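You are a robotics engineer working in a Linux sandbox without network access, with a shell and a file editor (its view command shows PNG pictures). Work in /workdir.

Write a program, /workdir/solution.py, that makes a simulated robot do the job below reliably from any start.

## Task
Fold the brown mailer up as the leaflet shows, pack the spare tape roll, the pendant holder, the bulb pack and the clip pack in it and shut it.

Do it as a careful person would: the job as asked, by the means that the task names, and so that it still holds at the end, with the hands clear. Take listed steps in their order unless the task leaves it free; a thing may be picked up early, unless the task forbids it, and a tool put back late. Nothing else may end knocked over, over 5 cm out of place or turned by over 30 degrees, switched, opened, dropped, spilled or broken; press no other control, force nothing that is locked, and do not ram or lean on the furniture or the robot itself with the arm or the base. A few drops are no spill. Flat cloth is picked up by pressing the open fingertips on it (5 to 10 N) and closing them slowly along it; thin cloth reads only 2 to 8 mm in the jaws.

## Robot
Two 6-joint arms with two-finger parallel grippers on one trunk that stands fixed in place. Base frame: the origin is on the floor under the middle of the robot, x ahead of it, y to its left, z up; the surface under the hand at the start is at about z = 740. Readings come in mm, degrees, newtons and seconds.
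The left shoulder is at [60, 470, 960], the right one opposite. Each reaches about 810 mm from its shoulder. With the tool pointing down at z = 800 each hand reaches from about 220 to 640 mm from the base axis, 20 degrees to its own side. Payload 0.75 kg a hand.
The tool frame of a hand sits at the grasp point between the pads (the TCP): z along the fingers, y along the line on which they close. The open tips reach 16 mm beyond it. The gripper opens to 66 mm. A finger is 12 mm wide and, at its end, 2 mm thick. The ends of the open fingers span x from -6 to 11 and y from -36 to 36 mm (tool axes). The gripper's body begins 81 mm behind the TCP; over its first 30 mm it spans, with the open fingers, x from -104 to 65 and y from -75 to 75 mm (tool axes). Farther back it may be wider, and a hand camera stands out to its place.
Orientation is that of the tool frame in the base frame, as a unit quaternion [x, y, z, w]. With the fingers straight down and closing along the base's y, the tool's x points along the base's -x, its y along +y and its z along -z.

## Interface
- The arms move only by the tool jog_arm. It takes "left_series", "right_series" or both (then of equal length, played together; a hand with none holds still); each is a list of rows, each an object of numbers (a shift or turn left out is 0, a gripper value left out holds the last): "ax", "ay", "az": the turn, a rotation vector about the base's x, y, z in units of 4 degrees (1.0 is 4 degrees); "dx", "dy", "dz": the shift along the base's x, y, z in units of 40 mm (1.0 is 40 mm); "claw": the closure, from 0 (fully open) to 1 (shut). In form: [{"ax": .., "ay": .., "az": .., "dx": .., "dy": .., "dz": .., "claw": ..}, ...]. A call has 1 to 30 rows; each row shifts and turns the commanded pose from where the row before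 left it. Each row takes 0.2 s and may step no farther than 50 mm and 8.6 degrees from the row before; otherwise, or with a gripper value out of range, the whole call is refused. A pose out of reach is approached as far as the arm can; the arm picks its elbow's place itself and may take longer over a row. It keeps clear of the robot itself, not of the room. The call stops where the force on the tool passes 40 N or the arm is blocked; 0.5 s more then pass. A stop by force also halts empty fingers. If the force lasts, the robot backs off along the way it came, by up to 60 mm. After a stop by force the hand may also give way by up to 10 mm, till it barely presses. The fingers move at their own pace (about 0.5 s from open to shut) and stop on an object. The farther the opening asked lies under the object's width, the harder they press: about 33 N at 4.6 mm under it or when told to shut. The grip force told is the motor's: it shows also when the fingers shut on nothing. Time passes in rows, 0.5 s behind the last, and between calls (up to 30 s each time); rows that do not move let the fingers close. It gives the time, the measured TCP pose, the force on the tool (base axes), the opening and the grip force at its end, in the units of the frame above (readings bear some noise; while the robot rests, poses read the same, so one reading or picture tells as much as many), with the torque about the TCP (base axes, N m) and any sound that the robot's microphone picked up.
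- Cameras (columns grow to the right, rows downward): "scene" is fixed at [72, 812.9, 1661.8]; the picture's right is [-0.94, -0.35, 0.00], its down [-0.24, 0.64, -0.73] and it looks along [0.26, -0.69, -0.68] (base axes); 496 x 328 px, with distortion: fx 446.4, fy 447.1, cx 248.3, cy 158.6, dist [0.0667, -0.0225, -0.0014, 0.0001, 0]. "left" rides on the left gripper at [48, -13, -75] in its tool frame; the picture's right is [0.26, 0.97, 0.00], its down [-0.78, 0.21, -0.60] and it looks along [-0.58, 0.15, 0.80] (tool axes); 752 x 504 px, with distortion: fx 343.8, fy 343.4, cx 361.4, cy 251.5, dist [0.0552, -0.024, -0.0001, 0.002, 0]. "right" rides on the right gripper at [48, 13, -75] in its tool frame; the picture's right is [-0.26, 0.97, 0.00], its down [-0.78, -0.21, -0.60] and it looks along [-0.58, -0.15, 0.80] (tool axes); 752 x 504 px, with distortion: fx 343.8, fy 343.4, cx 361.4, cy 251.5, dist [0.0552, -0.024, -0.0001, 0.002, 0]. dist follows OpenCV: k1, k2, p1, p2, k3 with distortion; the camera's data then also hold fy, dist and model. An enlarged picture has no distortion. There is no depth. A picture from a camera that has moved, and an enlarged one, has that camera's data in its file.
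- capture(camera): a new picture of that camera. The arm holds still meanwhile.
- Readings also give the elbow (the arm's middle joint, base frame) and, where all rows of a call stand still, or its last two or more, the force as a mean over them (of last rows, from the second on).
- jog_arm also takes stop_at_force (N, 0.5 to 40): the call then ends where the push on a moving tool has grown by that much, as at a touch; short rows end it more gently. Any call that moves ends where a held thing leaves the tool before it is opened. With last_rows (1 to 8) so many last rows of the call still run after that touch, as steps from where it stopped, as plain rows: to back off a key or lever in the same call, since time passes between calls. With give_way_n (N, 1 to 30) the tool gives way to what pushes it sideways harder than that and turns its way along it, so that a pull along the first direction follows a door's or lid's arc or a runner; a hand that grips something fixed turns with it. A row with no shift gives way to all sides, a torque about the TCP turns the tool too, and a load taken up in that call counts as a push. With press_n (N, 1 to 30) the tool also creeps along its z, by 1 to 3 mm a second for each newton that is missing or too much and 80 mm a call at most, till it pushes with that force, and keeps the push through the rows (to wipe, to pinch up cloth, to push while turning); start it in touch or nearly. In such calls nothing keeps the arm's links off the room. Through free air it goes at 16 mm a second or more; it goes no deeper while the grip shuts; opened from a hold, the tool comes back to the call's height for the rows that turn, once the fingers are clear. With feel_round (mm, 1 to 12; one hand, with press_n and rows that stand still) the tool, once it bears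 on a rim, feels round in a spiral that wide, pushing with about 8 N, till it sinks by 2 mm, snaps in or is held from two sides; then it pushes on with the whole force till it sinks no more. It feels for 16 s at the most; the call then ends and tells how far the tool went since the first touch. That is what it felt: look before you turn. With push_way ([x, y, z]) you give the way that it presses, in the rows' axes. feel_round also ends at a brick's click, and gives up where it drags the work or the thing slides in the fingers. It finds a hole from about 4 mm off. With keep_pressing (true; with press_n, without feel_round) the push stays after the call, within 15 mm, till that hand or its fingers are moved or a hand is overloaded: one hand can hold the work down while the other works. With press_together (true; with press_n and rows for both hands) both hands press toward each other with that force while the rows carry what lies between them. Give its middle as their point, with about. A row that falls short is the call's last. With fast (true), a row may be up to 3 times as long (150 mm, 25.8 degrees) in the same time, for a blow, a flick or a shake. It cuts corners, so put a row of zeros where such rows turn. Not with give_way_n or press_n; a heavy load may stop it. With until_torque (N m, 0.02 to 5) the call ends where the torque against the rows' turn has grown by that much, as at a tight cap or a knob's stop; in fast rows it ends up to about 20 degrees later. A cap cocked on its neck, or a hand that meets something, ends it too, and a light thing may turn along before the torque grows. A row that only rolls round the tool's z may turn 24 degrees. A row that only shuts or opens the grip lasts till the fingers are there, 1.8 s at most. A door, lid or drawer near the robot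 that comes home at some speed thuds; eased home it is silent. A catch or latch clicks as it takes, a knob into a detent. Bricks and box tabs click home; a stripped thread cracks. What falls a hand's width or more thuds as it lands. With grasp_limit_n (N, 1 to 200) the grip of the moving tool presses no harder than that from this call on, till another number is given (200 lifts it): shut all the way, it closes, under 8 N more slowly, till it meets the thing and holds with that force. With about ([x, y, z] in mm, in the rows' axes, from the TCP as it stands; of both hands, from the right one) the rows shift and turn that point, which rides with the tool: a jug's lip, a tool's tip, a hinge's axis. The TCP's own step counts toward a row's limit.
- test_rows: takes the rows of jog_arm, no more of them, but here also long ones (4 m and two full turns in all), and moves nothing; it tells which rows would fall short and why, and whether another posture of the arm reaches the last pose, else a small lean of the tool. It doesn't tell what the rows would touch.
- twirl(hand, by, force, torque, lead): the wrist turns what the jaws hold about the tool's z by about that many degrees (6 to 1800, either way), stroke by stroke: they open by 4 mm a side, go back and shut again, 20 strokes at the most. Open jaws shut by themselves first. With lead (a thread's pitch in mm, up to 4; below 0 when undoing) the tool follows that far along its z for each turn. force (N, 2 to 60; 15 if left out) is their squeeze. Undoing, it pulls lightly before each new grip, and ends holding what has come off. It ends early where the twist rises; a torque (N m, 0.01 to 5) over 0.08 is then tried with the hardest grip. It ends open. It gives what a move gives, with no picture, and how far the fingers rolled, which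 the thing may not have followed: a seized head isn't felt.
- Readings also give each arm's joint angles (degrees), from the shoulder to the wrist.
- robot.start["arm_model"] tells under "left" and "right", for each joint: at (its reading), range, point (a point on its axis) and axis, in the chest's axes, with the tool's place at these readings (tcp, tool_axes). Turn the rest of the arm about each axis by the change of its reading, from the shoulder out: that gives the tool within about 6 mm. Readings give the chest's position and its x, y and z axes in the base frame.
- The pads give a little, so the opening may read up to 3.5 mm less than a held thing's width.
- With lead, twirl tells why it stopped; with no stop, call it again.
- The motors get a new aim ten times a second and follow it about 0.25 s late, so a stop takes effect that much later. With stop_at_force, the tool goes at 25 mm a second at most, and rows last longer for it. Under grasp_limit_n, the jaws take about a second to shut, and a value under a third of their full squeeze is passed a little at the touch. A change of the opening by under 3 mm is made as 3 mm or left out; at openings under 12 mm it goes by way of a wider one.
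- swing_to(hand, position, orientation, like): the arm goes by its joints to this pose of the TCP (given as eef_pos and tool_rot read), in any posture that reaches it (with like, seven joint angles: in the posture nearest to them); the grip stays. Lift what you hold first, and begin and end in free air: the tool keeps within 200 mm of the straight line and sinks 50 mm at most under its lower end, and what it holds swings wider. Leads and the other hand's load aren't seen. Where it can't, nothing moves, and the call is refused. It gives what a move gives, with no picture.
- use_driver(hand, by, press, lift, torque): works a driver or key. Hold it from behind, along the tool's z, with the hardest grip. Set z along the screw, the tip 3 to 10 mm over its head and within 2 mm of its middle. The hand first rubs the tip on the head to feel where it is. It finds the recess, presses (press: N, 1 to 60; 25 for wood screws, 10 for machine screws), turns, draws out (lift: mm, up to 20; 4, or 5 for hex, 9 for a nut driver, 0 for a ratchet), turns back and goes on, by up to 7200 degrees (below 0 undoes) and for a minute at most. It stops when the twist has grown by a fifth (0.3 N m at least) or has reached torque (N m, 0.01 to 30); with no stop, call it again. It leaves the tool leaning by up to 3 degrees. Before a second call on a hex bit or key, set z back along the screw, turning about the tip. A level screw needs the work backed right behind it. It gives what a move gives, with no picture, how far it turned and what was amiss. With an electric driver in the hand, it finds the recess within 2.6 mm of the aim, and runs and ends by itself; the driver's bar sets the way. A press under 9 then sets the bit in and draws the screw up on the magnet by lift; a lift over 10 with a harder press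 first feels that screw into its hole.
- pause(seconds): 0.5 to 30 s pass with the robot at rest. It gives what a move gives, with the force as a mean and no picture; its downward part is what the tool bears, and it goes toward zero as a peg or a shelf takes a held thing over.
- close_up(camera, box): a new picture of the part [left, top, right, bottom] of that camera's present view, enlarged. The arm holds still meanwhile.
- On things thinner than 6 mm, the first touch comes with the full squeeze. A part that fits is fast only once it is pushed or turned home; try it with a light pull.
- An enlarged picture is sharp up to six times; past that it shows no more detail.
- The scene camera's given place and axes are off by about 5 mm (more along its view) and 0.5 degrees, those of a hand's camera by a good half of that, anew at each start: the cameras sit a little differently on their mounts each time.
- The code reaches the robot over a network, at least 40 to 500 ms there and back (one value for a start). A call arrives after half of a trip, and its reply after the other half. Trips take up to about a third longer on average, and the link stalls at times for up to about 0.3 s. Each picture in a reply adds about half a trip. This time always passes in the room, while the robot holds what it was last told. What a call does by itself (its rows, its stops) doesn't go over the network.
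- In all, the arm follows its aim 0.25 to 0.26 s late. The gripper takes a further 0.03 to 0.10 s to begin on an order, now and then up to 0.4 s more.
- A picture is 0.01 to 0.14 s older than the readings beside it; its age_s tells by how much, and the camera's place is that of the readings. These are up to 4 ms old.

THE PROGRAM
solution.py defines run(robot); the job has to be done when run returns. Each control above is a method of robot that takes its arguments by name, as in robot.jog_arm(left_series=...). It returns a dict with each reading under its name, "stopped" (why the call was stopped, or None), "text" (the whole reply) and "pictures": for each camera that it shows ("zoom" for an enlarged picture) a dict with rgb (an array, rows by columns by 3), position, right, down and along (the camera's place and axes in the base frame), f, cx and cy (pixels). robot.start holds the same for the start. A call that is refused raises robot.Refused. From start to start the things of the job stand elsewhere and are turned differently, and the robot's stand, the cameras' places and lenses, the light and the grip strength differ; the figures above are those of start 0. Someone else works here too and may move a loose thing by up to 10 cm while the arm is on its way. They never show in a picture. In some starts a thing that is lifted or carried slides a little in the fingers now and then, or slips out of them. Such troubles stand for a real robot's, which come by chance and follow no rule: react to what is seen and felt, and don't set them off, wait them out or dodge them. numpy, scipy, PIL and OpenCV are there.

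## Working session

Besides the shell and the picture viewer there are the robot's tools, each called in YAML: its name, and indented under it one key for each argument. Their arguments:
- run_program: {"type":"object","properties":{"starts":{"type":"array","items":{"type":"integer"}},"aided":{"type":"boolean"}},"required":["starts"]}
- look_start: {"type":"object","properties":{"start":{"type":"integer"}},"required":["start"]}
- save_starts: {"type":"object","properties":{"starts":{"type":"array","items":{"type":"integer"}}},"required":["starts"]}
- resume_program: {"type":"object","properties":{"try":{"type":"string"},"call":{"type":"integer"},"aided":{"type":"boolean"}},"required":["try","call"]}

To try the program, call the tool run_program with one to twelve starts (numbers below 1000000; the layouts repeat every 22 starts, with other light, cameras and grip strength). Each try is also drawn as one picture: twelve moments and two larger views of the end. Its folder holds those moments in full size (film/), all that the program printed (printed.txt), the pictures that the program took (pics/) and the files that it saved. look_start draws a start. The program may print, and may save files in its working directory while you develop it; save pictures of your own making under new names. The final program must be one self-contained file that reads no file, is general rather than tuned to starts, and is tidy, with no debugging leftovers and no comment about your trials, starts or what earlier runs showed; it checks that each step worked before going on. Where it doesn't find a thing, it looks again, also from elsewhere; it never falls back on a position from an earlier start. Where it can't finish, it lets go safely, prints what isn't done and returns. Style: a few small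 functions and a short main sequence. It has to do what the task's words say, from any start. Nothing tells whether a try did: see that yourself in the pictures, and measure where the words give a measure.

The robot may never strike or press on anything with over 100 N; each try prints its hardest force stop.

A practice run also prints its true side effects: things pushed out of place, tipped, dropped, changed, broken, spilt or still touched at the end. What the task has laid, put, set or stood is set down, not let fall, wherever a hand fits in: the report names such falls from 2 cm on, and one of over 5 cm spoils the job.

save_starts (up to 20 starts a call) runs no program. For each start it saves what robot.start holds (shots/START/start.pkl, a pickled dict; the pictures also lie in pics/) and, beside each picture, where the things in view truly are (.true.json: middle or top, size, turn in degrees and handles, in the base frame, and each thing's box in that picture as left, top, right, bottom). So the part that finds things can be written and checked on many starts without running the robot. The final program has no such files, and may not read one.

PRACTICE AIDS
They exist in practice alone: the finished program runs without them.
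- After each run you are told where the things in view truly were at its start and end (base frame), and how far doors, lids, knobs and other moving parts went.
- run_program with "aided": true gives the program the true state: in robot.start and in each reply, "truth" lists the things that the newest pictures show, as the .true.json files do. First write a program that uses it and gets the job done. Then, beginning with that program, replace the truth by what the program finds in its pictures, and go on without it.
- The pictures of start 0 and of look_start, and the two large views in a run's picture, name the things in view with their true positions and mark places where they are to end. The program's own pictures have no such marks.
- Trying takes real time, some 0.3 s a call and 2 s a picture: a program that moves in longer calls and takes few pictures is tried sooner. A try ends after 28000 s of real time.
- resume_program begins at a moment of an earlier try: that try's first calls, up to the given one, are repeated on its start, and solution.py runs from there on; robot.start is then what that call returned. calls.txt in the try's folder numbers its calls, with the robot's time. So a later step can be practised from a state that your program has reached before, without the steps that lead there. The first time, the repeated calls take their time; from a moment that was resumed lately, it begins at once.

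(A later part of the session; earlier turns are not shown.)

```bash
cd /workdir && ls dev && cat dev/mk.sh && wc -l dev/*.py | tail -50 && cat dev/base.py dev/arm.py
```

```text
arm.py
base.py
cal.py
calib.py
cam.py
clear.py
devtools.py
errfit.py
exp1.py
exp10.py
exp11.py
exp12.py
exp13.py
exp14.py
exp15.py
exp16.py
exp17.py
exp18.py
exp19.py
exp2.py
exp20.py
exp21.py
exp22.py
exp23.py
exp24.py
exp25.py
exp26.py
exp27.py
exp28.py
exp29.py
exp3.py
exp30.py
exp31.py
exp32.py
exp4.py
exp5.py
exp6.py
exp7.py
exp8.py
exp9.py
fake.py
fric.py
geo0.py
lg.py
lid.py
m.py
mk.sh
model.py
mont.py
off.py
q1.py
q2.py
q3.py
rect.py
steps.py
stiff.py
stiff2.py
tipfit.py
top.py
track.py
tt.py
vt.py
cd /workdir; cat dev/base.py dev/arm.py dev/model.py dev/cal.py dev/steps.py dev/lid.py $(for f in "$@"; do echo dev/$f.py; done) dev/devtools.py > solution.py; python3 -c "
import runpy; runpy.run_path('solution.py')"
    18 dev/exp13.py
     9 dev/exp14.py
     7 dev/exp15.py
     9 dev/exp16.py
     6 dev/exp17.py
    20 dev/exp18.py
    12 dev/exp19.py
    14 dev/exp2.py
     9 dev/exp20.py
    10 dev/exp21.py
    25 dev/exp22.py
    13 dev/exp23.py
    11 dev/exp24.py
     5 dev/exp25.py
    17 dev/exp26.py
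    13 dev/exp27.py
    19 dev/exp28.py
    17 dev/exp29.py
    18 dev/exp3.py
    10 dev/exp30.py
     7 dev/exp31.py
     3 dev/exp32.py
    20 dev/exp4.py
    24 dev/exp5.py
    34 dev/exp6.py
    33 dev/exp7.py
     8 dev/exp8.py
    41 dev/exp9.py
    68 dev/fake.py
    26 dev/fric.py
    14 dev/geo0.py
     6 dev/lg.py
   128 dev/lid.py
     7 dev/m.py
    25 dev/model.py
    12 dev/mont.py
     5 dev/off.py
    18 dev/q1.py
    11 dev/q2.py
    10 dev/q3.py
    21 dev/rect.py
   368 dev/steps.py
    28 dev/stiff.py
    39 dev/stiff2.py
    21 dev/tipfit.py
    16 dev/top.py
   165 dev/track.py
    15 dev/tt.py
    16 dev/vt.py
  2214 total
import re
import numpy as np, cv2, json, pickle
from scipy.spatial.transform import Rotation as Rot
from scipy.optimize import least_squares
from scipy.ndimage import map_coordinates, gaussian_filter

X, Y, Z = np.eye(3)
TABLE = 740.0
TIP = np.array([2.9, 0, 16])                  # the middle of the fingertips in the tool frame
JOINTS = [0, 1, 3, 4, 5, 6]                   # the six joints that move, among the seven read
FRICTION = np.array([.18, 1.05, .5, .22, .3, .3])   # dead band of each joint, degrees
STIFFNESS = np.array([43, 265, 227, 10.4, 37, 10.4])  # of each joint, N m a radian


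def unit(v):
    v = np.asarray(v, float)
    return v / np.linalg.norm(v)


def rotv(v):
    return Rot.from_rotvec(v).as_matrix()


def logr(R):
    return Rot.from_matrix(R).as_rotvec()


def rot(axis, deg):
    return cv2.Rodrigues(unit(axis) * np.radians(deg))[0]


def frame(z, x):
    z = unit(z)
    x = unit(np.asarray(x, float) - np.dot(x, z) * z)
    return np.column_stack([x, np.cross(z, x), z])


def aim(az, tilt, roll=0):
    """Tool pointing down, leaning by tilt towards azimuth az; at roll 0 its camera is underneath."""
    return rot(Z, az) @ rot(Y, -tilt) @ np.diag([-1., 1, -1]) @ rot(Z, roll)


class Chain:
    """Kinematics of one arm; err holds joint offsets, a base shift and two link stretches."""

    def __init__(self, model, chest, err=np.zeros(11)):
        self.at = np.array(model['at'])[JOINTS] - err[:6]
        self.range = np.array(model['range'])[JOINTS]
        pts = np.vstack([np.array(model['point'])[JOINTS], model['tcp']]) + chest + err[6:9]
        pts[2:] += err[9] * unit(pts[2] - pts[1])
        pts[4:] += err[10] * unit(pts[4] - pts[2])
        self.points, self.tcp = pts[:6], pts[6]
        self.axes = np.array([unit(model['axis'][i]) for i in JOINTS])
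        u, _, v = np.linalg.svd(np.array(model['tool_axes']).T)
        self.R = u @ v

    def fk(self, q):
        R, t, pts, axes = np.eye(3), np.zeros(3), [], []
        for p, a, Ri in zip(self.points, self.axes, rotv(self.axes * np.radians(q - self.at)[:, None])):
            pts.append(R @ p + t)
            axes.append(R @ a)
            t = t + R @ (p - Ri @ p)
            R = R @ Ri
        return R @ self.tcp + t, R @ self.R, np.array(pts), np.array(axes)

    def jac(self, q):
        p, R, pts, axes = self.fk(q)
        return p, R, np.vstack([np.cross(axes, p - pts).T, axes.T])

    def ik(self, p, R, q, steps=40):
        W = np.r_[1, 1, 1, 200, 200, 200]
        for _ in range(steps):
            p0, R0, J = self.jac(q)
            e = np.r_[p - p0, logr(R @ R0.T)] * W
            if np.linalg.norm(e) < 0.03:
                break
            J = J * W[:, None]
            d = np.linalg.solve(J.T @ J + 25 * np.eye(6), J.T @ e)
            d *= min(1, 0.35 / np.abs(d).max())
            q = np.clip(q + np.degrees(d), self.range[:, 0] + 2, self.range[:, 1] - 2)
        return q, np.linalg.norm(e)

    def posture(self, p, R, flip=False):
        """Joint values for a pose, worked out afresh: elbow up, wrist bent down (or, with flip, over)."""
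        pts, q = self.points, self.at.copy()
        wrist = p - R[:, 2] * np.linalg.norm(self.tcp - pts[4]) - pts[1]
        old = pts[4] - pts[1]
        q[0] += np.degrees(np.arctan2(wrist[1], wrist[0]) - np.arctan2(old[1], old[0])) * self.axes[0][2]
        a, b = np.linalg.norm(pts[2] - pts[1]), np.linalg.norm(pts[4] - pts[2])
        angles = []
        for w in (wrist, old):
            c = np.clip(np.linalg.norm(w), 60, a + b - 1)
            angles.append((np.arctan2(w[2], np.hypot(*w[:2])) + np.arccos((a * a + c * c - b * b) / (2 * a * c)),
                           np.arccos((a * a + b * b - c * c) / (2 * a * b))))
        q[1:3] -= np.degrees(np.subtract(*angles))
        q[3:] = 0
        _, R0, _, axes = self.fk(q)
        B = frame(axes[3], np.cross(axes[4], axes[3]))
        w = Rot.from_matrix(B.T @ R @ R0.T @ B).as_euler('ZYZ', degrees=True)
        if flip:
            w = np.array([w[0] + 180, -w[1], w[2] + 180])
        q[3:] = (w * [1, 1, np.sign(axes[3] @ axes[5])] + 180) % 360 - 180
        return q

    def sag(self, q):
        """How far the weight of the arm pulls each joint off its command, degrees."""
        p, R, pts, axes = self.fk(q)
        masses = [(0.8, (pts[1] + pts[2]) / 2), (0.55, (pts[2] + pts[3]) / 2), (0.4, (pts[3] + pts[4]) / 2),
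                  (0.1, pts[4]), (0.7, p - R[:, 2] * 115)]
        moment = [sum(m * 9.81e-3 * (c - pts[j]) for m, c in masses[max(j - 1, 0):]) for j in range(6)]
        load = np.sum(np.cross(moment, -Z) * axes, 1)
        return np.array([0, .18, .12, .6, .4, 0]) * load


class Failed(Exception):
    """A step that could not be done."""


class Arm:
    """One arm, moved in true (calibrated) coordinates; poses are those of the fingertips' middle."""

    def __init__(self, name, start):
        self.name, self.side = name, 1 if name == 'left' else -1
        self.model, self.chest = start['arm_model'][name], np.array(start['chest position'])
        self.nominal = self.true = Chain(self.model, self.chest)
        self.mount = np.zeros(6)
        self.width = 66.0
        self.push, self.pusher = np.zeros(3), np.zeros(3)
        self.read(start)
        self.cmd, self.goal, self.lean = np.r_[self.q, 66], self.q.copy(), np.zeros(6)

    def read(self, reply):
        get = lambda key: np.array(reply[f'{self.name}_{key}'], float)
        self.read_p, self.read_R = get('eef_pos'), Rot.from_quat(get('tool_rot')).as_matrix()
        q = get('joint angles')[JOINTS]
        p, R, J = self.nominal.jac(q)
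        J = J[:3] * np.radians(1)
        self.q = q + np.linalg.solve(J.T @ J + 9 * np.eye(6), J.T @ (self.read_p - p))
        self.opening, self.force = float(get('opening')), get('force')

    def halt(self):
        self.goal, self.cmd, self.push = self.q.copy(), np.r_[self.q - self.true.sag(self.q), self.width], np.zeros(3)

    def pose(self, q=None):
        p, R = self.true.fk(self.q if q is None else q)[:2]
        return p + R @ TIP, R

    def solve(self, p, R, q=None):
        q, miss = self.true.ik(p - R @ TIP, R, self.goal if q is None else q)
        if miss > 1.5:
            raise Failed(f'the {self.name} hand cannot reach {np.round(p)} {np.round(q)}')
        return q

    def line(self, poses, speed, turn):
        """Joints, force and opening for rows of 0.2 s along straight lines through poses (p, R[, force[, opening]])."""
        (p0, R0), rest, q = self.pose(self.goal), np.r_[self.push, self.width], self.goal
        out = [np.r_[q, rest]]
        for p, R, *more in poses:
            w, new = logr(R @ R0.T), np.r_[(*more, rest[len(np.r_[(*more, [])]):])]
            n = max(1, int(np.ceil(max(np.linalg.norm(p - p0) / speed, np.degrees(np.linalg.norm(w)) / turn) * 5)))
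            for t in np.arange(1, n + 1) / n:
                q = self.solve(p0 + (p - p0) * t, rotv(w * t) @ R0, q)
                out.append(np.r_[q, rest + (new - rest) * t])
            p0, R0, rest = p, R, new
        return np.array(out)

    def commands(self, path, relax):
        """Commands that lead each joint by its friction, sag and load, and at last rest in the dead band."""
        out = []
        for point in path:
            q, self.push, self.width = point[:6], point[6:9], point[9]
            step, self.goal = q - self.goal, q
            self.lean = np.where(np.abs(step) > 0.02, np.sign(step), self.lean)
            out.append(np.r_[q + FRICTION * self.lean - self.true.sag(q) + self.strain(q), self.width])
        if relax:
            out += [out[-1], out[-1] - np.r_[FRICTION * self.lean, 0]]
            self.lean = np.zeros(6)
        return out

    def strain(self, q):
        """How far the commands must lead for the fingertips to exert the force self.push."""
        p, R, J = self.true.jac(q)
        return np.degrees(J.T @ np.r_[self.push, np.cross(R @ (TIP + self.pusher), self.push)] / 1000 / STIFFNESS)

    def row(self, cmd):
        (p0, R0), (p1, R1) = self.nominal.fk(self.cmd[:6])[:2], self.nominal.fk(cmd[:6])[:2]
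        values = np.r_[(p1 - p0) / 40, np.degrees(logr(R1 @ R0.T)) / 4, np.clip(1 - cmd[6] / 66, 0, 1)]
        self.cmd = cmd
        return dict(zip(('dx', 'dy', 'dz', 'ax', 'ay', 'az', 'claw'), map(float, values)))

    def step_size(self, a, b):
        (p0, R0), (p1, R1) = self.nominal.fk(a[:6])[:2], self.nominal.fk(b[:6])[:2]
        return max(np.linalg.norm(p1 - p0) / 48, np.degrees(np.linalg.norm(logr(R1 @ R0.T))) / 8.3)


class Rig:
    """Both arms and the cameras."""
    clicks = 0

    def __init__(self, robot):
        self.robot = robot
        self.left, self.right = Arm('left', robot.start), Arm('right', robot.start)
        self.arms = (self.left, self.right)
        self.scene = np.zeros(6)

    def call(self, tool, **args):
        reply = getattr(self.robot, tool)(**args)
        self.clicks += str(reply.get('heard')).count('click')
        if 'left_eef_pos' in reply:
            for arm in self.arms:
                arm.read(reply)
        return reply

    def swing(self, arm, p, R, flip=False):
        """A joint move through free air."""
        q = arm.solve(p, R, arm.nominal.posture(p - R @ TIP, R, flip))
        self.command(arm, q + FRICTION * np.sign(q - arm.q) - arm.true.sag(q))
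        arm.goal, arm.lean, arm.push = q, np.zeros(6), np.zeros(3)

    def command(self, arm, joints):
        """Sets the arm's command outright."""
        p, R = arm.nominal.fk(joints)[:2]
        try:
            reply = self.call('swing_to', hand=arm.name, position=p.tolist(), like=np.insert(joints, 2, 0).tolist(),
                              orientation=Rot.from_matrix(R).as_quat().tolist())
        except self.robot.Refused as why:
            raise Failed(f'no way for the {arm.name} arm to {np.round(p)}: {why}')
        arm.cmd = np.r_[joints, arm.cmd[6]]
        if reply['stopped']:
            arm.halt()
            raise Failed(f'the {arm.name} arm was stopped: {reply["stopped"]}')

    def play(self, cmds, **options):
        """Sends joint commands, one list an arm, as rows. Card slipping from between the fingers is no reason to stop."""
        todo = [{arm: c[min(k, len(c) - 1)] for arm, c in cmds.items()} for k in range(max(map(len, cmds.values())))]
        while todo:
            rows, done = {arm: [] for arm in cmds}, []
            for k, aims in enumerate(todo):
                parts = int(max(arm.step_size(arm.cmd, c) for arm, c in aims.items()) * 1.05) + 1
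                if len(done) + parts > 30:
                    break
                done += [k + 1] * parts
                for arm, c in aims.items():
                    rows[arm] += [arm.row(q) for q in np.linspace(arm.cmd, c, parts + 1)[1:]]
            reply = self.call('jog_arm', **{arm.name + '_series': r for arm, r in rows.items()}, **options)
            why = reply['stopped'] or ('out of reach' if 'out of reach' in reply['text'] else '')
            if 'left the tool' in why:
                done = done[:int(re.search(r'row (\d+)', why)[1])]
                for arm, c in todo[done[-1] - 1].items():
                    self.command(arm, c[:6])
            elif why:
                for arm in cmds:
                    arm.halt()
                raise Failed(f'a move was stopped: {why}')
            todo = todo[done[-1]:]

    def move(self, paths, speed=120, turn=35, relax=True, **options):
        """Moves the fingertips along lists of poses, {arm: [(p, R), ...]}, the arms keeping in step."""
        lines = {arm: arm.line(poses, speed, turn) for arm, poses in paths.items()}
        n = max(len(q) for q in lines.values())
        for arm, q in lines.items():
            at = np.linspace(0, len(q) - 1, n)[1:]
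            lines[arm] = np.column_stack([np.interp(at, np.arange(len(q)), c) for c in q.T])
        return self.play({arm: arm.commands(q, relax) for arm, q in lines.items()}, **options)

    def settle(self, *arms, tol=1.0, tries=4):
        """Works off what friction has left of a move through free air."""
        lead = {(arm, way): 0.8 * FRICTION for arm in arms for way in (1, -1)}
        for _ in range(tries):
            cmds, ways = {}, {}
            for arm in arms:
                (p, R), (pg, Rg) = arm.pose(), arm.pose(arm.goal)
                if np.linalg.norm(p - pg) > 11:
                    raise Failed(f'the {arm.name} hand is held up')
                if np.linalg.norm(p - pg) > tol or np.linalg.norm(logr(R @ Rg.T)) > 0.012:
                    ways[arm] = np.sign(arm.goal - arm.q) * (np.abs(arm.goal - arm.q) > 0.05)
                    rest = arm.goal - arm.true.sag(arm.goal)
                    push = rest + ways[arm] * np.where(ways[arm] > 0, lead[arm, 1], lead[arm, -1])
                    cmds[arm] = [np.r_[c, arm.width] for c in (push, push, rest)]
            if not cmds:
                break
            self.play(cmds)
            for (arm, way), value in lead.items():
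                value += 0.8 * way * (arm.goal - arm.q) * (ways.get(arm, 0) == way)
                np.minimum(value, 1.6 * FRICTION + .6, out=value)

    def grip(self, arms, opening, limit=200):
        for arm in arms:
            arm.width = opening
        self.play({arm: [np.r_[arm.cmd[:6], opening]] for arm in arms}, grasp_limit_n=limit)

    def picture(self, camera, box=None):
        """A picture with its camera put where it truly is."""
        reply = self.call('capture', camera=camera) if box is None else self.call('close_up', camera=camera, box=box)
        pic = dict(reply['pictures'][camera if box is None else 'zoom'])
        return self.place(pic, camera)

    def place(self, pic, camera):
        axes = np.column_stack([pic['right'], pic['down'], pic['along']])
        if camera == 'scene':
            pic['p'], pic['R'] = pic['position'] + self.scene[:3], rotv(self.scene[3:] / 300) @ axes
        else:
            arm = getattr(self, camera)
            pic['q'], pic['on_tool'] = arm.q.copy(), (arm.read_R.T @ (pic['position'] - arm.read_p), arm.read_R.T @ axes)
            pic['p'], pic['R'] = hand_camera(arm.true, arm.mount, pic)
        pic['camera'] = camera
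        return pic


def hand_camera(chain, mount, pic):
    p, R = chain.fk(pic['q'])[:2]
    return p + R @ (pic['on_tool'][0] + mount[:3]), R @ rotv(mount[3:] / 300) @ pic['on_tool'][1]


def project(pic, P, pose=None):
    p, R = pose or (pic['p'], pic['R'])
    c = (np.asarray(P, float) - p) @ R
    z = np.maximum(c[..., 2], 1e-3)
    x, y = np.clip(c[..., 0] / z, -1.6, 1.6), np.clip(c[..., 1] / z, -1.6, 1.6)
    k = pic.get('dist')
    if k is not None:
        r2 = x * x + y * y
        g = 1 + k[0] * r2 + k[1] * r2 * r2
        x, y = x * g + 2 * k[2] * x * y + k[3] * (r2 + 2 * x * x), y * g + k[2] * (r2 + 2 * y * y) + 2 * k[3] * x * y
    return np.stack([pic['f'] * x + pic['cx'], pic.get('fy', pic['f']) * y + pic['cy']], -1)
```

```bash
cd /workdir && cat dev/model.py dev/cal.py dev/track.py
```

```text
TABLE=740.0
def mirror(pts): return [(u,-v) for u,v in pts[::-1]]
def both(pts): return pts+mirror(pts)
def blank_panels():
    """name -> (parent, hinge point, outward direction, outline) in the flat blank's frame"""
    notch=[(-114.5+10.5*np.sin(a),10.5*np.cos(a)) for a in np.linspace(0,np.pi/2,4)[:-1]]
    corner=[(254+22*np.sin(a),56+22*np.cos(a)) for a in np.linspace(0,np.pi/2,5)]
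    P={'base':(None,(0,0),(1,0),both([(-56.5,93.4),(56.5,93.4)])),
       'front':('base',(-56.5,0),(-1,0),both(notch[::-1]+[(-114.5,91),(-56.5,91)])+[(-104,0)]),
       'back':('base',(56.5,0),(1,0),both([(56.5,91),(114.5,91)])),
       'lid':('back',(114.5,0),(1,0),both([(114.5,83.3),(225.5,83.3)])),
       'tuck':('lid',(224.2,0),(1,0),both([(224.2,78)]+corner))}
    ear=[(59.7,90),(59.7,138.5),(63.5,142.3),(97.3,142.3),(111,117.5),(112.7,90)]
    wing=[(117.5,82.1),(119,90),(122.5,98),(128,105.5),(135,113),(148,123),(163,132),(201.5,132),(218.5,82.1)]
    for s,n in ((1,'L'),(-1,'R')):
        side=(lambda p:p) if s>0 else mirror
        P['outer'+n]=('base',(0,93.4*s),(0,s),side([(-56.5,93.4),(-58,101),(-58,152.7),(58,152.7),(58,101),(56.5,93.4)]))
        P['top'+n]=('outer'+n,(0,151.4*s),(0,s),side([(-54,151.4),(-54,158.4),(54,158.4),(54,151.4)]))
        tab=[(17.5,215.4),(19.5,218.4),(37.5,218.4),(39.5,215.4)]
        P['inner'+n]=('top'+n,(0,158.4*s),(0,s),side([(-54,158.4),(-51,215.4)]+[(-u,v) for u,v in tab[::-1]]+tab+[(51,215.4),(54,158.4)]))
        P['bear'+n]=('back',(0,90*s),(0,s),side(ear))
        P['fear'+n]=('front',(0,90*s),(0,s),side([(-u,v) for u,v in ear[::-1]]))
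        P['wing'+n]=('lid',(0,82.1*s),(0,s),side(wing))
    return P
PANELS=blank_panels()


def flat_outline(step=3):
    """Points on the rim of the flat blank and its slots, with their outward normals."""
    polys = [np.array(p[3], np.float32) for p in PANELS.values()]
    slots = [np.float32([(a * 18, b * 85), (a * 41.5, b * 85), (a * 41.5, b * 89.5), (a * 18, b * 89.5)])
             for a in (1, -1) for b in (1, -1)]
    out = []
    for k, poly in enumerate(polys + slots):
        solid = k < len(polys)
        sign = np.sign(cv2.contourArea(poly, True)) * (1 if solid else -1)
        for a, b in zip(poly, np.roll(poly, -1, 0)):
            length = np.linalg.norm(b - a)
            if length < 4:
                continue
            normal = sign * np.array([b[1] - a[1], a[0] - b[0]]) / length
            n = int(length / step)
            for p in a + (b - a) * ((np.arange(n) + .5) / n)[:, None]:
                if not solid or all(cv2.pointPolygonTest(q, tuple(map(float, p + normal)), False) < 0 for q in polys):
                    out.append(np.r_[p, normal])
    return np.array(out)


OUTLINE = flat_outline()


def on_table(pose, uv, z=TABLE + 3):
    c, s = np.cos(np.radians(pose[2])), np.sin(np.radians(pose[2]))
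    return np.c_[pose[0] + c * uv[:, 0] - s * uv[:, 1], pose[1] + s * uv[:, 0] + c * uv[:, 1], np.full(len(uv), z)]


def card_mask(rgb):
    r, g, b = rgb.astype(np.float32).transpose(2, 0, 1)
    return ((r - b) / (r + b + 20) > 0.12) & (r > 45) & (r > g)


def shifted(pic, x):
    return pic['p'] + x[:3], rotv(x[3:] / 300) @ pic['R']


def match_outline(pic, pose, radii):
    """Moves the camera till the flat blank's outline lies on the picture's edges; gives the matches."""
    rgb = pic['rgb']
    dark = cv2.morphologyEx((rgb.max(2) < 48).astype(np.uint8), cv2.MORPH_OPEN, np.ones((9, 9)))
    dark = cv2.dilate(dark, np.ones((5, 5))).astype(np.float32)
    red, card = gaussian_filter(rgb[..., 0].astype(np.float32), 0.7), gaussian_filter(card_mask(rgb) * 1.0, 0.7)
    uv, out = OUTLINE[:, :2], OUTLINE[:, 2:]
    W, Wn, Wt = (on_table(pose, uv + d) for d in (0, out * 0.5, out[:, ::-1] * [.5, -.5]))
    x = np.zeros(6)
    for radius in radii:
        cam = shifted(pic, x)
        q = project(pic, W, cam)
        n = (project(pic, Wt, cam) - q)[:, ::-1] * [1, -1]
        n *= (np.sign(((project(pic, Wn, cam) - q) * n).sum(1)) / (np.linalg.norm(n, axis=1) + 1e-9))[:, None]
        ok = (q > 3).all(1) & (q < np.array(rgb.shape[1::-1]) - 4).all(1)
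        ok &= (W - cam[0]) @ cam[1][:, 2] > 0.55 * np.linalg.norm(W - cam[0], axis=1)
        s = np.arange(-radius - 1, radius + 1.01, 0.5)
        S = q[:, None] + s[None, :, None] * n[:, None]
        sample = lambda im: map_coordinates(im, [S[..., 1], S[..., 0]], order=1, mode='nearest')
        profile, s = sample(card if radius > 5 else red), s[2:-2]
        drop = np.where(sample(dark)[:, 2:-2] > 0, 0, profile[:, :-4] - profile[:, 4:])
        i, k = np.arange(len(q)), np.clip(np.argmax(drop * (1 - 0.3 * np.abs(s) / radius), 1), 1, len(s) - 2)
        a, b, c = drop[i, k - 1], drop[i, k], drop[i, k + 1]
        seen = q + (s[k] + 0.25 * np.clip((a - c) / np.minimum(a - 2 * b + c, -1e-6), -1, 1))[:, None] * n
        ok &= b > (0.4 if radius > 5 else 15)
        if ok.sum() < 40:
            return None
        miss = lambda y: ((project(pic, W[ok], shifted(pic, y)) - seen[ok]) * n[ok]).sum(1)
        x = least_squares(lambda y: np.r_[miss(y), y * 0.02], x, loss='cauchy', f_scale=max(0.7, radius / 6)).x
    good = np.abs(miss(x)) < 1.2
    if good.mean() < 0.8 or good.sum() < 100:
        return None
    J = np.column_stack([(miss(x + d * 0.1) - miss(x))[good] / 0.1 for d in np.eye(6)])
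    return dict(x=x, cam=shifted(pic, x), cov=np.linalg.inv(J.T @ J / 0.8 + 1e-4 * np.eye(6)))


def fit_arm(arm, views):
    """Joint offsets, link lengths and camera mount that explain where the hand's camera was found."""
    spread = np.r_[1.5, 1.5, 1.5, 3, 2, 3, 6, 6, 3, 2, 2, 3, 3, 3, 1.6, 1.6, 1.6]
    weights = [np.linalg.inv(np.linalg.cholesky(m['cov'] + np.diag([.25] * 3 + [.4] * 3))) for _, m in views]

    def miss(x):
        chain, out = Chain(arm.model, arm.chest, x[:11]), [x / spread]
        for (pic, match), w in zip(views, weights):
            p, R = hand_camera(chain, x[11:], pic)
            out.append(w @ np.r_[match['cam'][0] - p, logr(match['cam'][1] @ R.T) * 300])
        return np.concatenate(out)

    fit = least_squares(miss, np.zeros(17), loss='soft_l1', f_scale=2)
    arm.true, arm.mount = Chain(arm.model, arm.chest, fit.x[:11]), fit.x[11:]
    return np.sqrt(np.mean(fit.fun[17:] ** 2)), fit.x


def calibrate(rig, arm, pose):
    """Looks at the flat blank from several postures to learn where this hand truly is."""
    views, s = [], arm.side
    for az, tilt, roll, u, v, back in ((-40, 0, 0, 0, 40, 190), (-90, 35, -70, 0, 60, 170), (-95, 40, -150, 0, 50, 150),
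                                       (-20, 35, -120, 20, 30, 170), (-10, 20, 0, -30, 60, 130), (-50, 30, 80, 20, 20, 170),
                                       (-10, 45, 130, 10, 60, 150), (-110, 25, 100, 0, 50, 150), (-90, 20, 0, 0, 90, 120)):
        R = aim(az * s, tilt, roll * s)
        sight = R @ unit([-0.25, 0, 1])
        p = on_table(pose, np.array([[u, v * s]]))[0] + sight / sight[2] * back
        try:
            rig.swing(arm, p, R)
        except Failed as why:
            print(why)
            continue
        pic = rig.picture(arm.name)
        match = match_outline(pic, pose, (50, 40, 30, 20, 12, 8, 5, 3, 3) if len(views) < 3 else (20, 12, 8, 5, 3, 3))
        if match:
            views.append((pic, match))
            rms, x = fit_arm(arm, views)
    print(arm.name, len(views), round(rms, 2), np.round(x, 1))
    return views


def panel_rims(step=5):
    """Points on the panels' rims (panel, u, v, outward normal), and a raster of each panel."""
    rims, rasters = [], np.zeros((len(PANELS), 600, 600), np.uint8)
    for k, (*_, outline) in enumerate(PANELS.values()):
        poly = np.float32(outline)
        cv2.fillPoly(rasters[k], [np.int32((poly[:, ::-1] + 300) * 16)], 1, shift=4)
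        for a, b in zip(poly, np.roll(poly, -1, 0)):
            n = int(round(np.linalg.norm(b - a) / step))
            out = np.array([b[1] - a[1], a[0] - b[0]]) * np.sign(cv2.contourArea(poly, True))
            rims += [np.r_[k, a + (b - a) * (i + .5) / n, unit(out)] for i in range(n)]
    return np.array(rims), rasters


RIMS, RASTERS = panel_rims()


def warmth(rgb):
    """Above 0.12 on card, about 0 on grey and black things, below 0 on the table."""
    r, _, b = rgb.astype(np.float32).transpose(2, 0, 1)
    return (r - b) / (r + b + 20)


def prepare(pic):
    """Adds the filtered pictures that the edges of the card are looked for in."""
    rgb = cv2.GaussianBlur(pic['rgb'].astype(np.float32), (0, 0), 0.8)
    warm = warmth(rgb)
    pic['maps'] = np.dstack([warm, rgb[..., 0] - rgb[..., 2], np.log(rgb[..., 0] + 8)])
    pic['card'] = cv2.resize(np.clip((warm - 0.05) / 0.1, -1, 1) * (np.abs(warm - 0.04) > 0.08), None, fx=.5, fy=.5)
    return pic


def stacked(box):
    return (np.array(part) for part in zip(*box.frames().values()))


def first_hit(R, t, eye, points):
    """The panel that each ray from eye through a point meets first (-1: none), and where (1: at the point)."""
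    origin, rays = np.einsum('kj,kji->ki', eye - t, R)[:, None], (points - eye) @ R
    s = -origin[..., 2] / (rays[..., 2] + 1e-9)
    at = np.clip(origin[..., :2] + s[..., None] * rays[..., :2] + 300.5, 0, 599).astype(int)
    s = np.where((RASTERS[np.arange(len(R))[:, None], at[..., 0], at[..., 1]] > 0) & (s > 0), s, 99)
    return np.where(s.min(0) < 99, s.argmin(0), -1), s.min(0)


def visible_edges(box, pic):
    """The rim points that show as edges: panel, place on it, pixel, normal, and whether the table lies beyond."""
    R, t = stacked(box)
    k = RIMS[:, 0].astype(int)
    place, out, normal = np.c_[RIMS[:, 1:3], 0 * k], np.einsum('nij,nj->ni', R[k, :, :2], RIMS[:, 3:]), R[k, :, 2]
    mid = np.einsum('nij,nj->ni', R[k], place) + t[k]
    across = np.cross(np.cross(normal, out), mid - pic['p'])
    across *= (np.sign((across * out).sum(1)) / np.linalg.norm(across, axis=1))[:, None]
    place[:, 2] = 1.5 * np.sign((across * normal).sum(1))
    rim = mid + normal * place[:, 2:]
    beyond, depth = first_hit(R, t, pic['p'], np.vstack([mid - out, rim + 3 * across]))
    beyond, pixel = beyond[len(k):], project(pic, rim)
    way = (project(pic, rim + np.cross(normal, out)) - pixel)[:, ::-1] * [1, -1]
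    length = np.linalg.norm(way, axis=1) * np.linalg.norm(rim - pic['p'], axis=1) / pic['f']
    way *= (np.sign(((project(pic, rim + across) - pixel) * way).sum(1)) / (np.linalg.norm(way, axis=1) + 1e-9))[:, None]
    ok = (depth.reshape(2, -1).min(0) > 0.985) & (length > 0.35)
    ok &= (beyond < 0) | (np.abs((R[beyond, :, 2] * normal).sum(1)) < 0.8)
    ok &= (pixel > 4).all(1) & (pixel < np.array(pic['rgb'].shape[1::-1]) - 5).all(1)
    ok &= (rim - pic['p']) @ pic['R'][:, 2] > 0.55 * np.linalg.norm(rim - pic['p'], axis=1)
    return k[ok], place[ok], pixel[ok], way[ok], beyond[ok] < 0


def edge_strength(pic, pixel, way, outer, radius):
    """How much like the expected edge the picture looks, at steps of half a pixel along each normal."""
    s = np.arange(-radius - 2, radius + 2.1, 0.5)
    at = np.float32(pixel[:, None] + s[None, :, None] * way[:, None])
    warm, red, light = cv2.remap(pic['maps'], at, None, cv2.INTER_LINEAR, borderMode=cv2.BORDER_REPLICATE).transpose(2, 0, 1)
    slope = red[:, 2:-6] - red[:, 6:-2]
    to_table = np.clip((warm[:, :-8] - warm[:, 8:] - 0.2) / 0.08, 0, 1) * (warm[:, 8:] < -0.04)
    on_card = np.minimum(warm[:, :-8], warm[:, 8:]) > 0.1
    return s[4:-4], np.where(outer[:, None], to_table * slope / (np.abs(slope) + 20),
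                             on_card * np.tanh(np.abs(light[:, 2:-6] - light[:, 6:-2]) / 0.35))


def match_edges(box, pic, radius):
    """The visible rim points and the pixels at which the picture shows them."""
    k, place, pixel, way, outer = visible_edges(box, pic)
    if len(k) == 0:
        return k, place, pixel, way, outer
    s, strength = edge_strength(pic, pixel, way, outer, radius)
    i, j = np.arange(len(k)), np.argmax(strength * (1 - 0.3 * np.abs(s) / radius), 1)
    a, b, c = (strength[i, np.clip(j + d, 0, len(s) - 1)] for d in (-1, 0, 1))
    shift = s[j] + 0.25 * np.clip((a - c) / np.minimum(a - 2 * b + c, -1e-6), -2, 2)
    ok = (b > 0.25) & (outer | (radius < 6))
    return k[ok], place[ok], (pixel + shift[:, None] * way)[ok], way[ok], outer[ok]


def overlap(box, pics):
    """How well the mailer's shadow in the pictures covers card and spares the table, in pixels."""
    total = 0
    polys = [np.c_[PANELS[name][3]] @ R[:, :2].T + t for name, (R, t) in box.frames().items()]
    for pic in pics:
        mask = np.zeros(pic['card'].shape, np.uint8)
        for poly in np.split(project(pic, np.vstack(polys)), np.cumsum([len(p) for p in polys])[:-1]):
            cv2.fillPoly(mask, [np.int32(poly * 8 - 4)], 1, shift=4)
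        total += 4 * pic['card'][mask > 0].sum()
    return total


def agreement(box, pics):
    """The overlap, plus a reward for edges that lie where the pictures show some."""
    total = overlap(box, pics)
    for pic in pics:
        _, _, pixel, way, outer = visible_edges(box, pic)
        if len(outer):
            total += 40 * (edge_strength(pic, pixel, way, outer, 1.5)[1].max(1) - 0.3).sum()
    return total


def find_pose(box, pics, steps=(24, 12, 6, 3)):
    """Shifts and turns the model till it overlaps the card best."""
    best = overlap(box, pics)
    for step in steps:
        for _ in range(8):
            tried = [box.moved(way * step) for way in np.vstack([np.diag([1, 1, .4]), -np.diag([1, 1, .4])])]
            scores = [overlap(other, pics) for other in tried]
            if max(scores) <= best:
                break
            best, box.pose = max(scores), tried[np.argmax(scores)].pose


def refine(box, pics, loose, radii):
    """Fits pose and creases to the edges; gives how many rim points lie on an edge."""
    names = list(PANELS)[1:]
    first = np.r_[box.pose, [box.angles[n] for n in names]]
    spread = np.r_[30, 30, 10, [8 if n in loose else 0.6 if abs(box.angles[n]) < 3 else 1.5 for n in names]]
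    x = first.copy()

    def misses(x, matches):
        R, t = stacked(Mailer(x[:3], dict(zip(names, x[3:]))))
        return np.concatenate([((project(pic, np.einsum('nij,nj->ni', R[k], place) + t[k]) - seen) * way).sum(1)
                               for pic, (k, place, seen, way, _) in zip(pics, matches)])

    for radius in radii:
        matches = [match_edges(box, pic, radius) for pic in pics]
        miss = misses(x, matches)
        J = np.column_stack([(misses(x + d, matches) - miss) * 10 for d in np.eye(len(x)) / 10])
        trust, step = np.concatenate([np.where(m[4], 0.3, 0.1) for m in matches]), np.zeros(len(x))
        for _ in range(5):
            w = trust / (1 + ((miss + J @ step) / max(1, radius / 4)) ** 2)
            prior = spread ** -2. / (1 + ((x + step - first) / spread / 3) ** 2)
            step = -np.linalg.solve(J.T @ (J * w[:, None]) + np.diag(prior), J.T @ (w * miss) + prior * (x - first))
        x += step
        box.pose = x[:3].copy()
        box.angles.update(zip(names, x[3:]))
    return (np.abs(miss + J @ step) < 1.5).sum()


def track(box, pics, **ranges):
    """Updates the model from pictures; the creases named may be anywhere in their ranges."""
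    find_pose(box, pics)
    refine(box, pics, (), (8, 5))
    for _ in range(2 if ranges else 0):
        for name, (low, high) in ranges.items():
            angles = np.arange(low, high + 1, 1.5 if name in ('back', 'lid') else 3)
            box.angles[name] = angles[np.argmax([agreement(box.moved(0, **{name: a}), pics) - abs(a - box.angles[name]) for a in angles])]
        find_pose(box, pics, (6, 3))
        refine(box, pics, ranges, (8, 5, 4))
    return refine(box, pics, ranges, (4, 3, 3))
```

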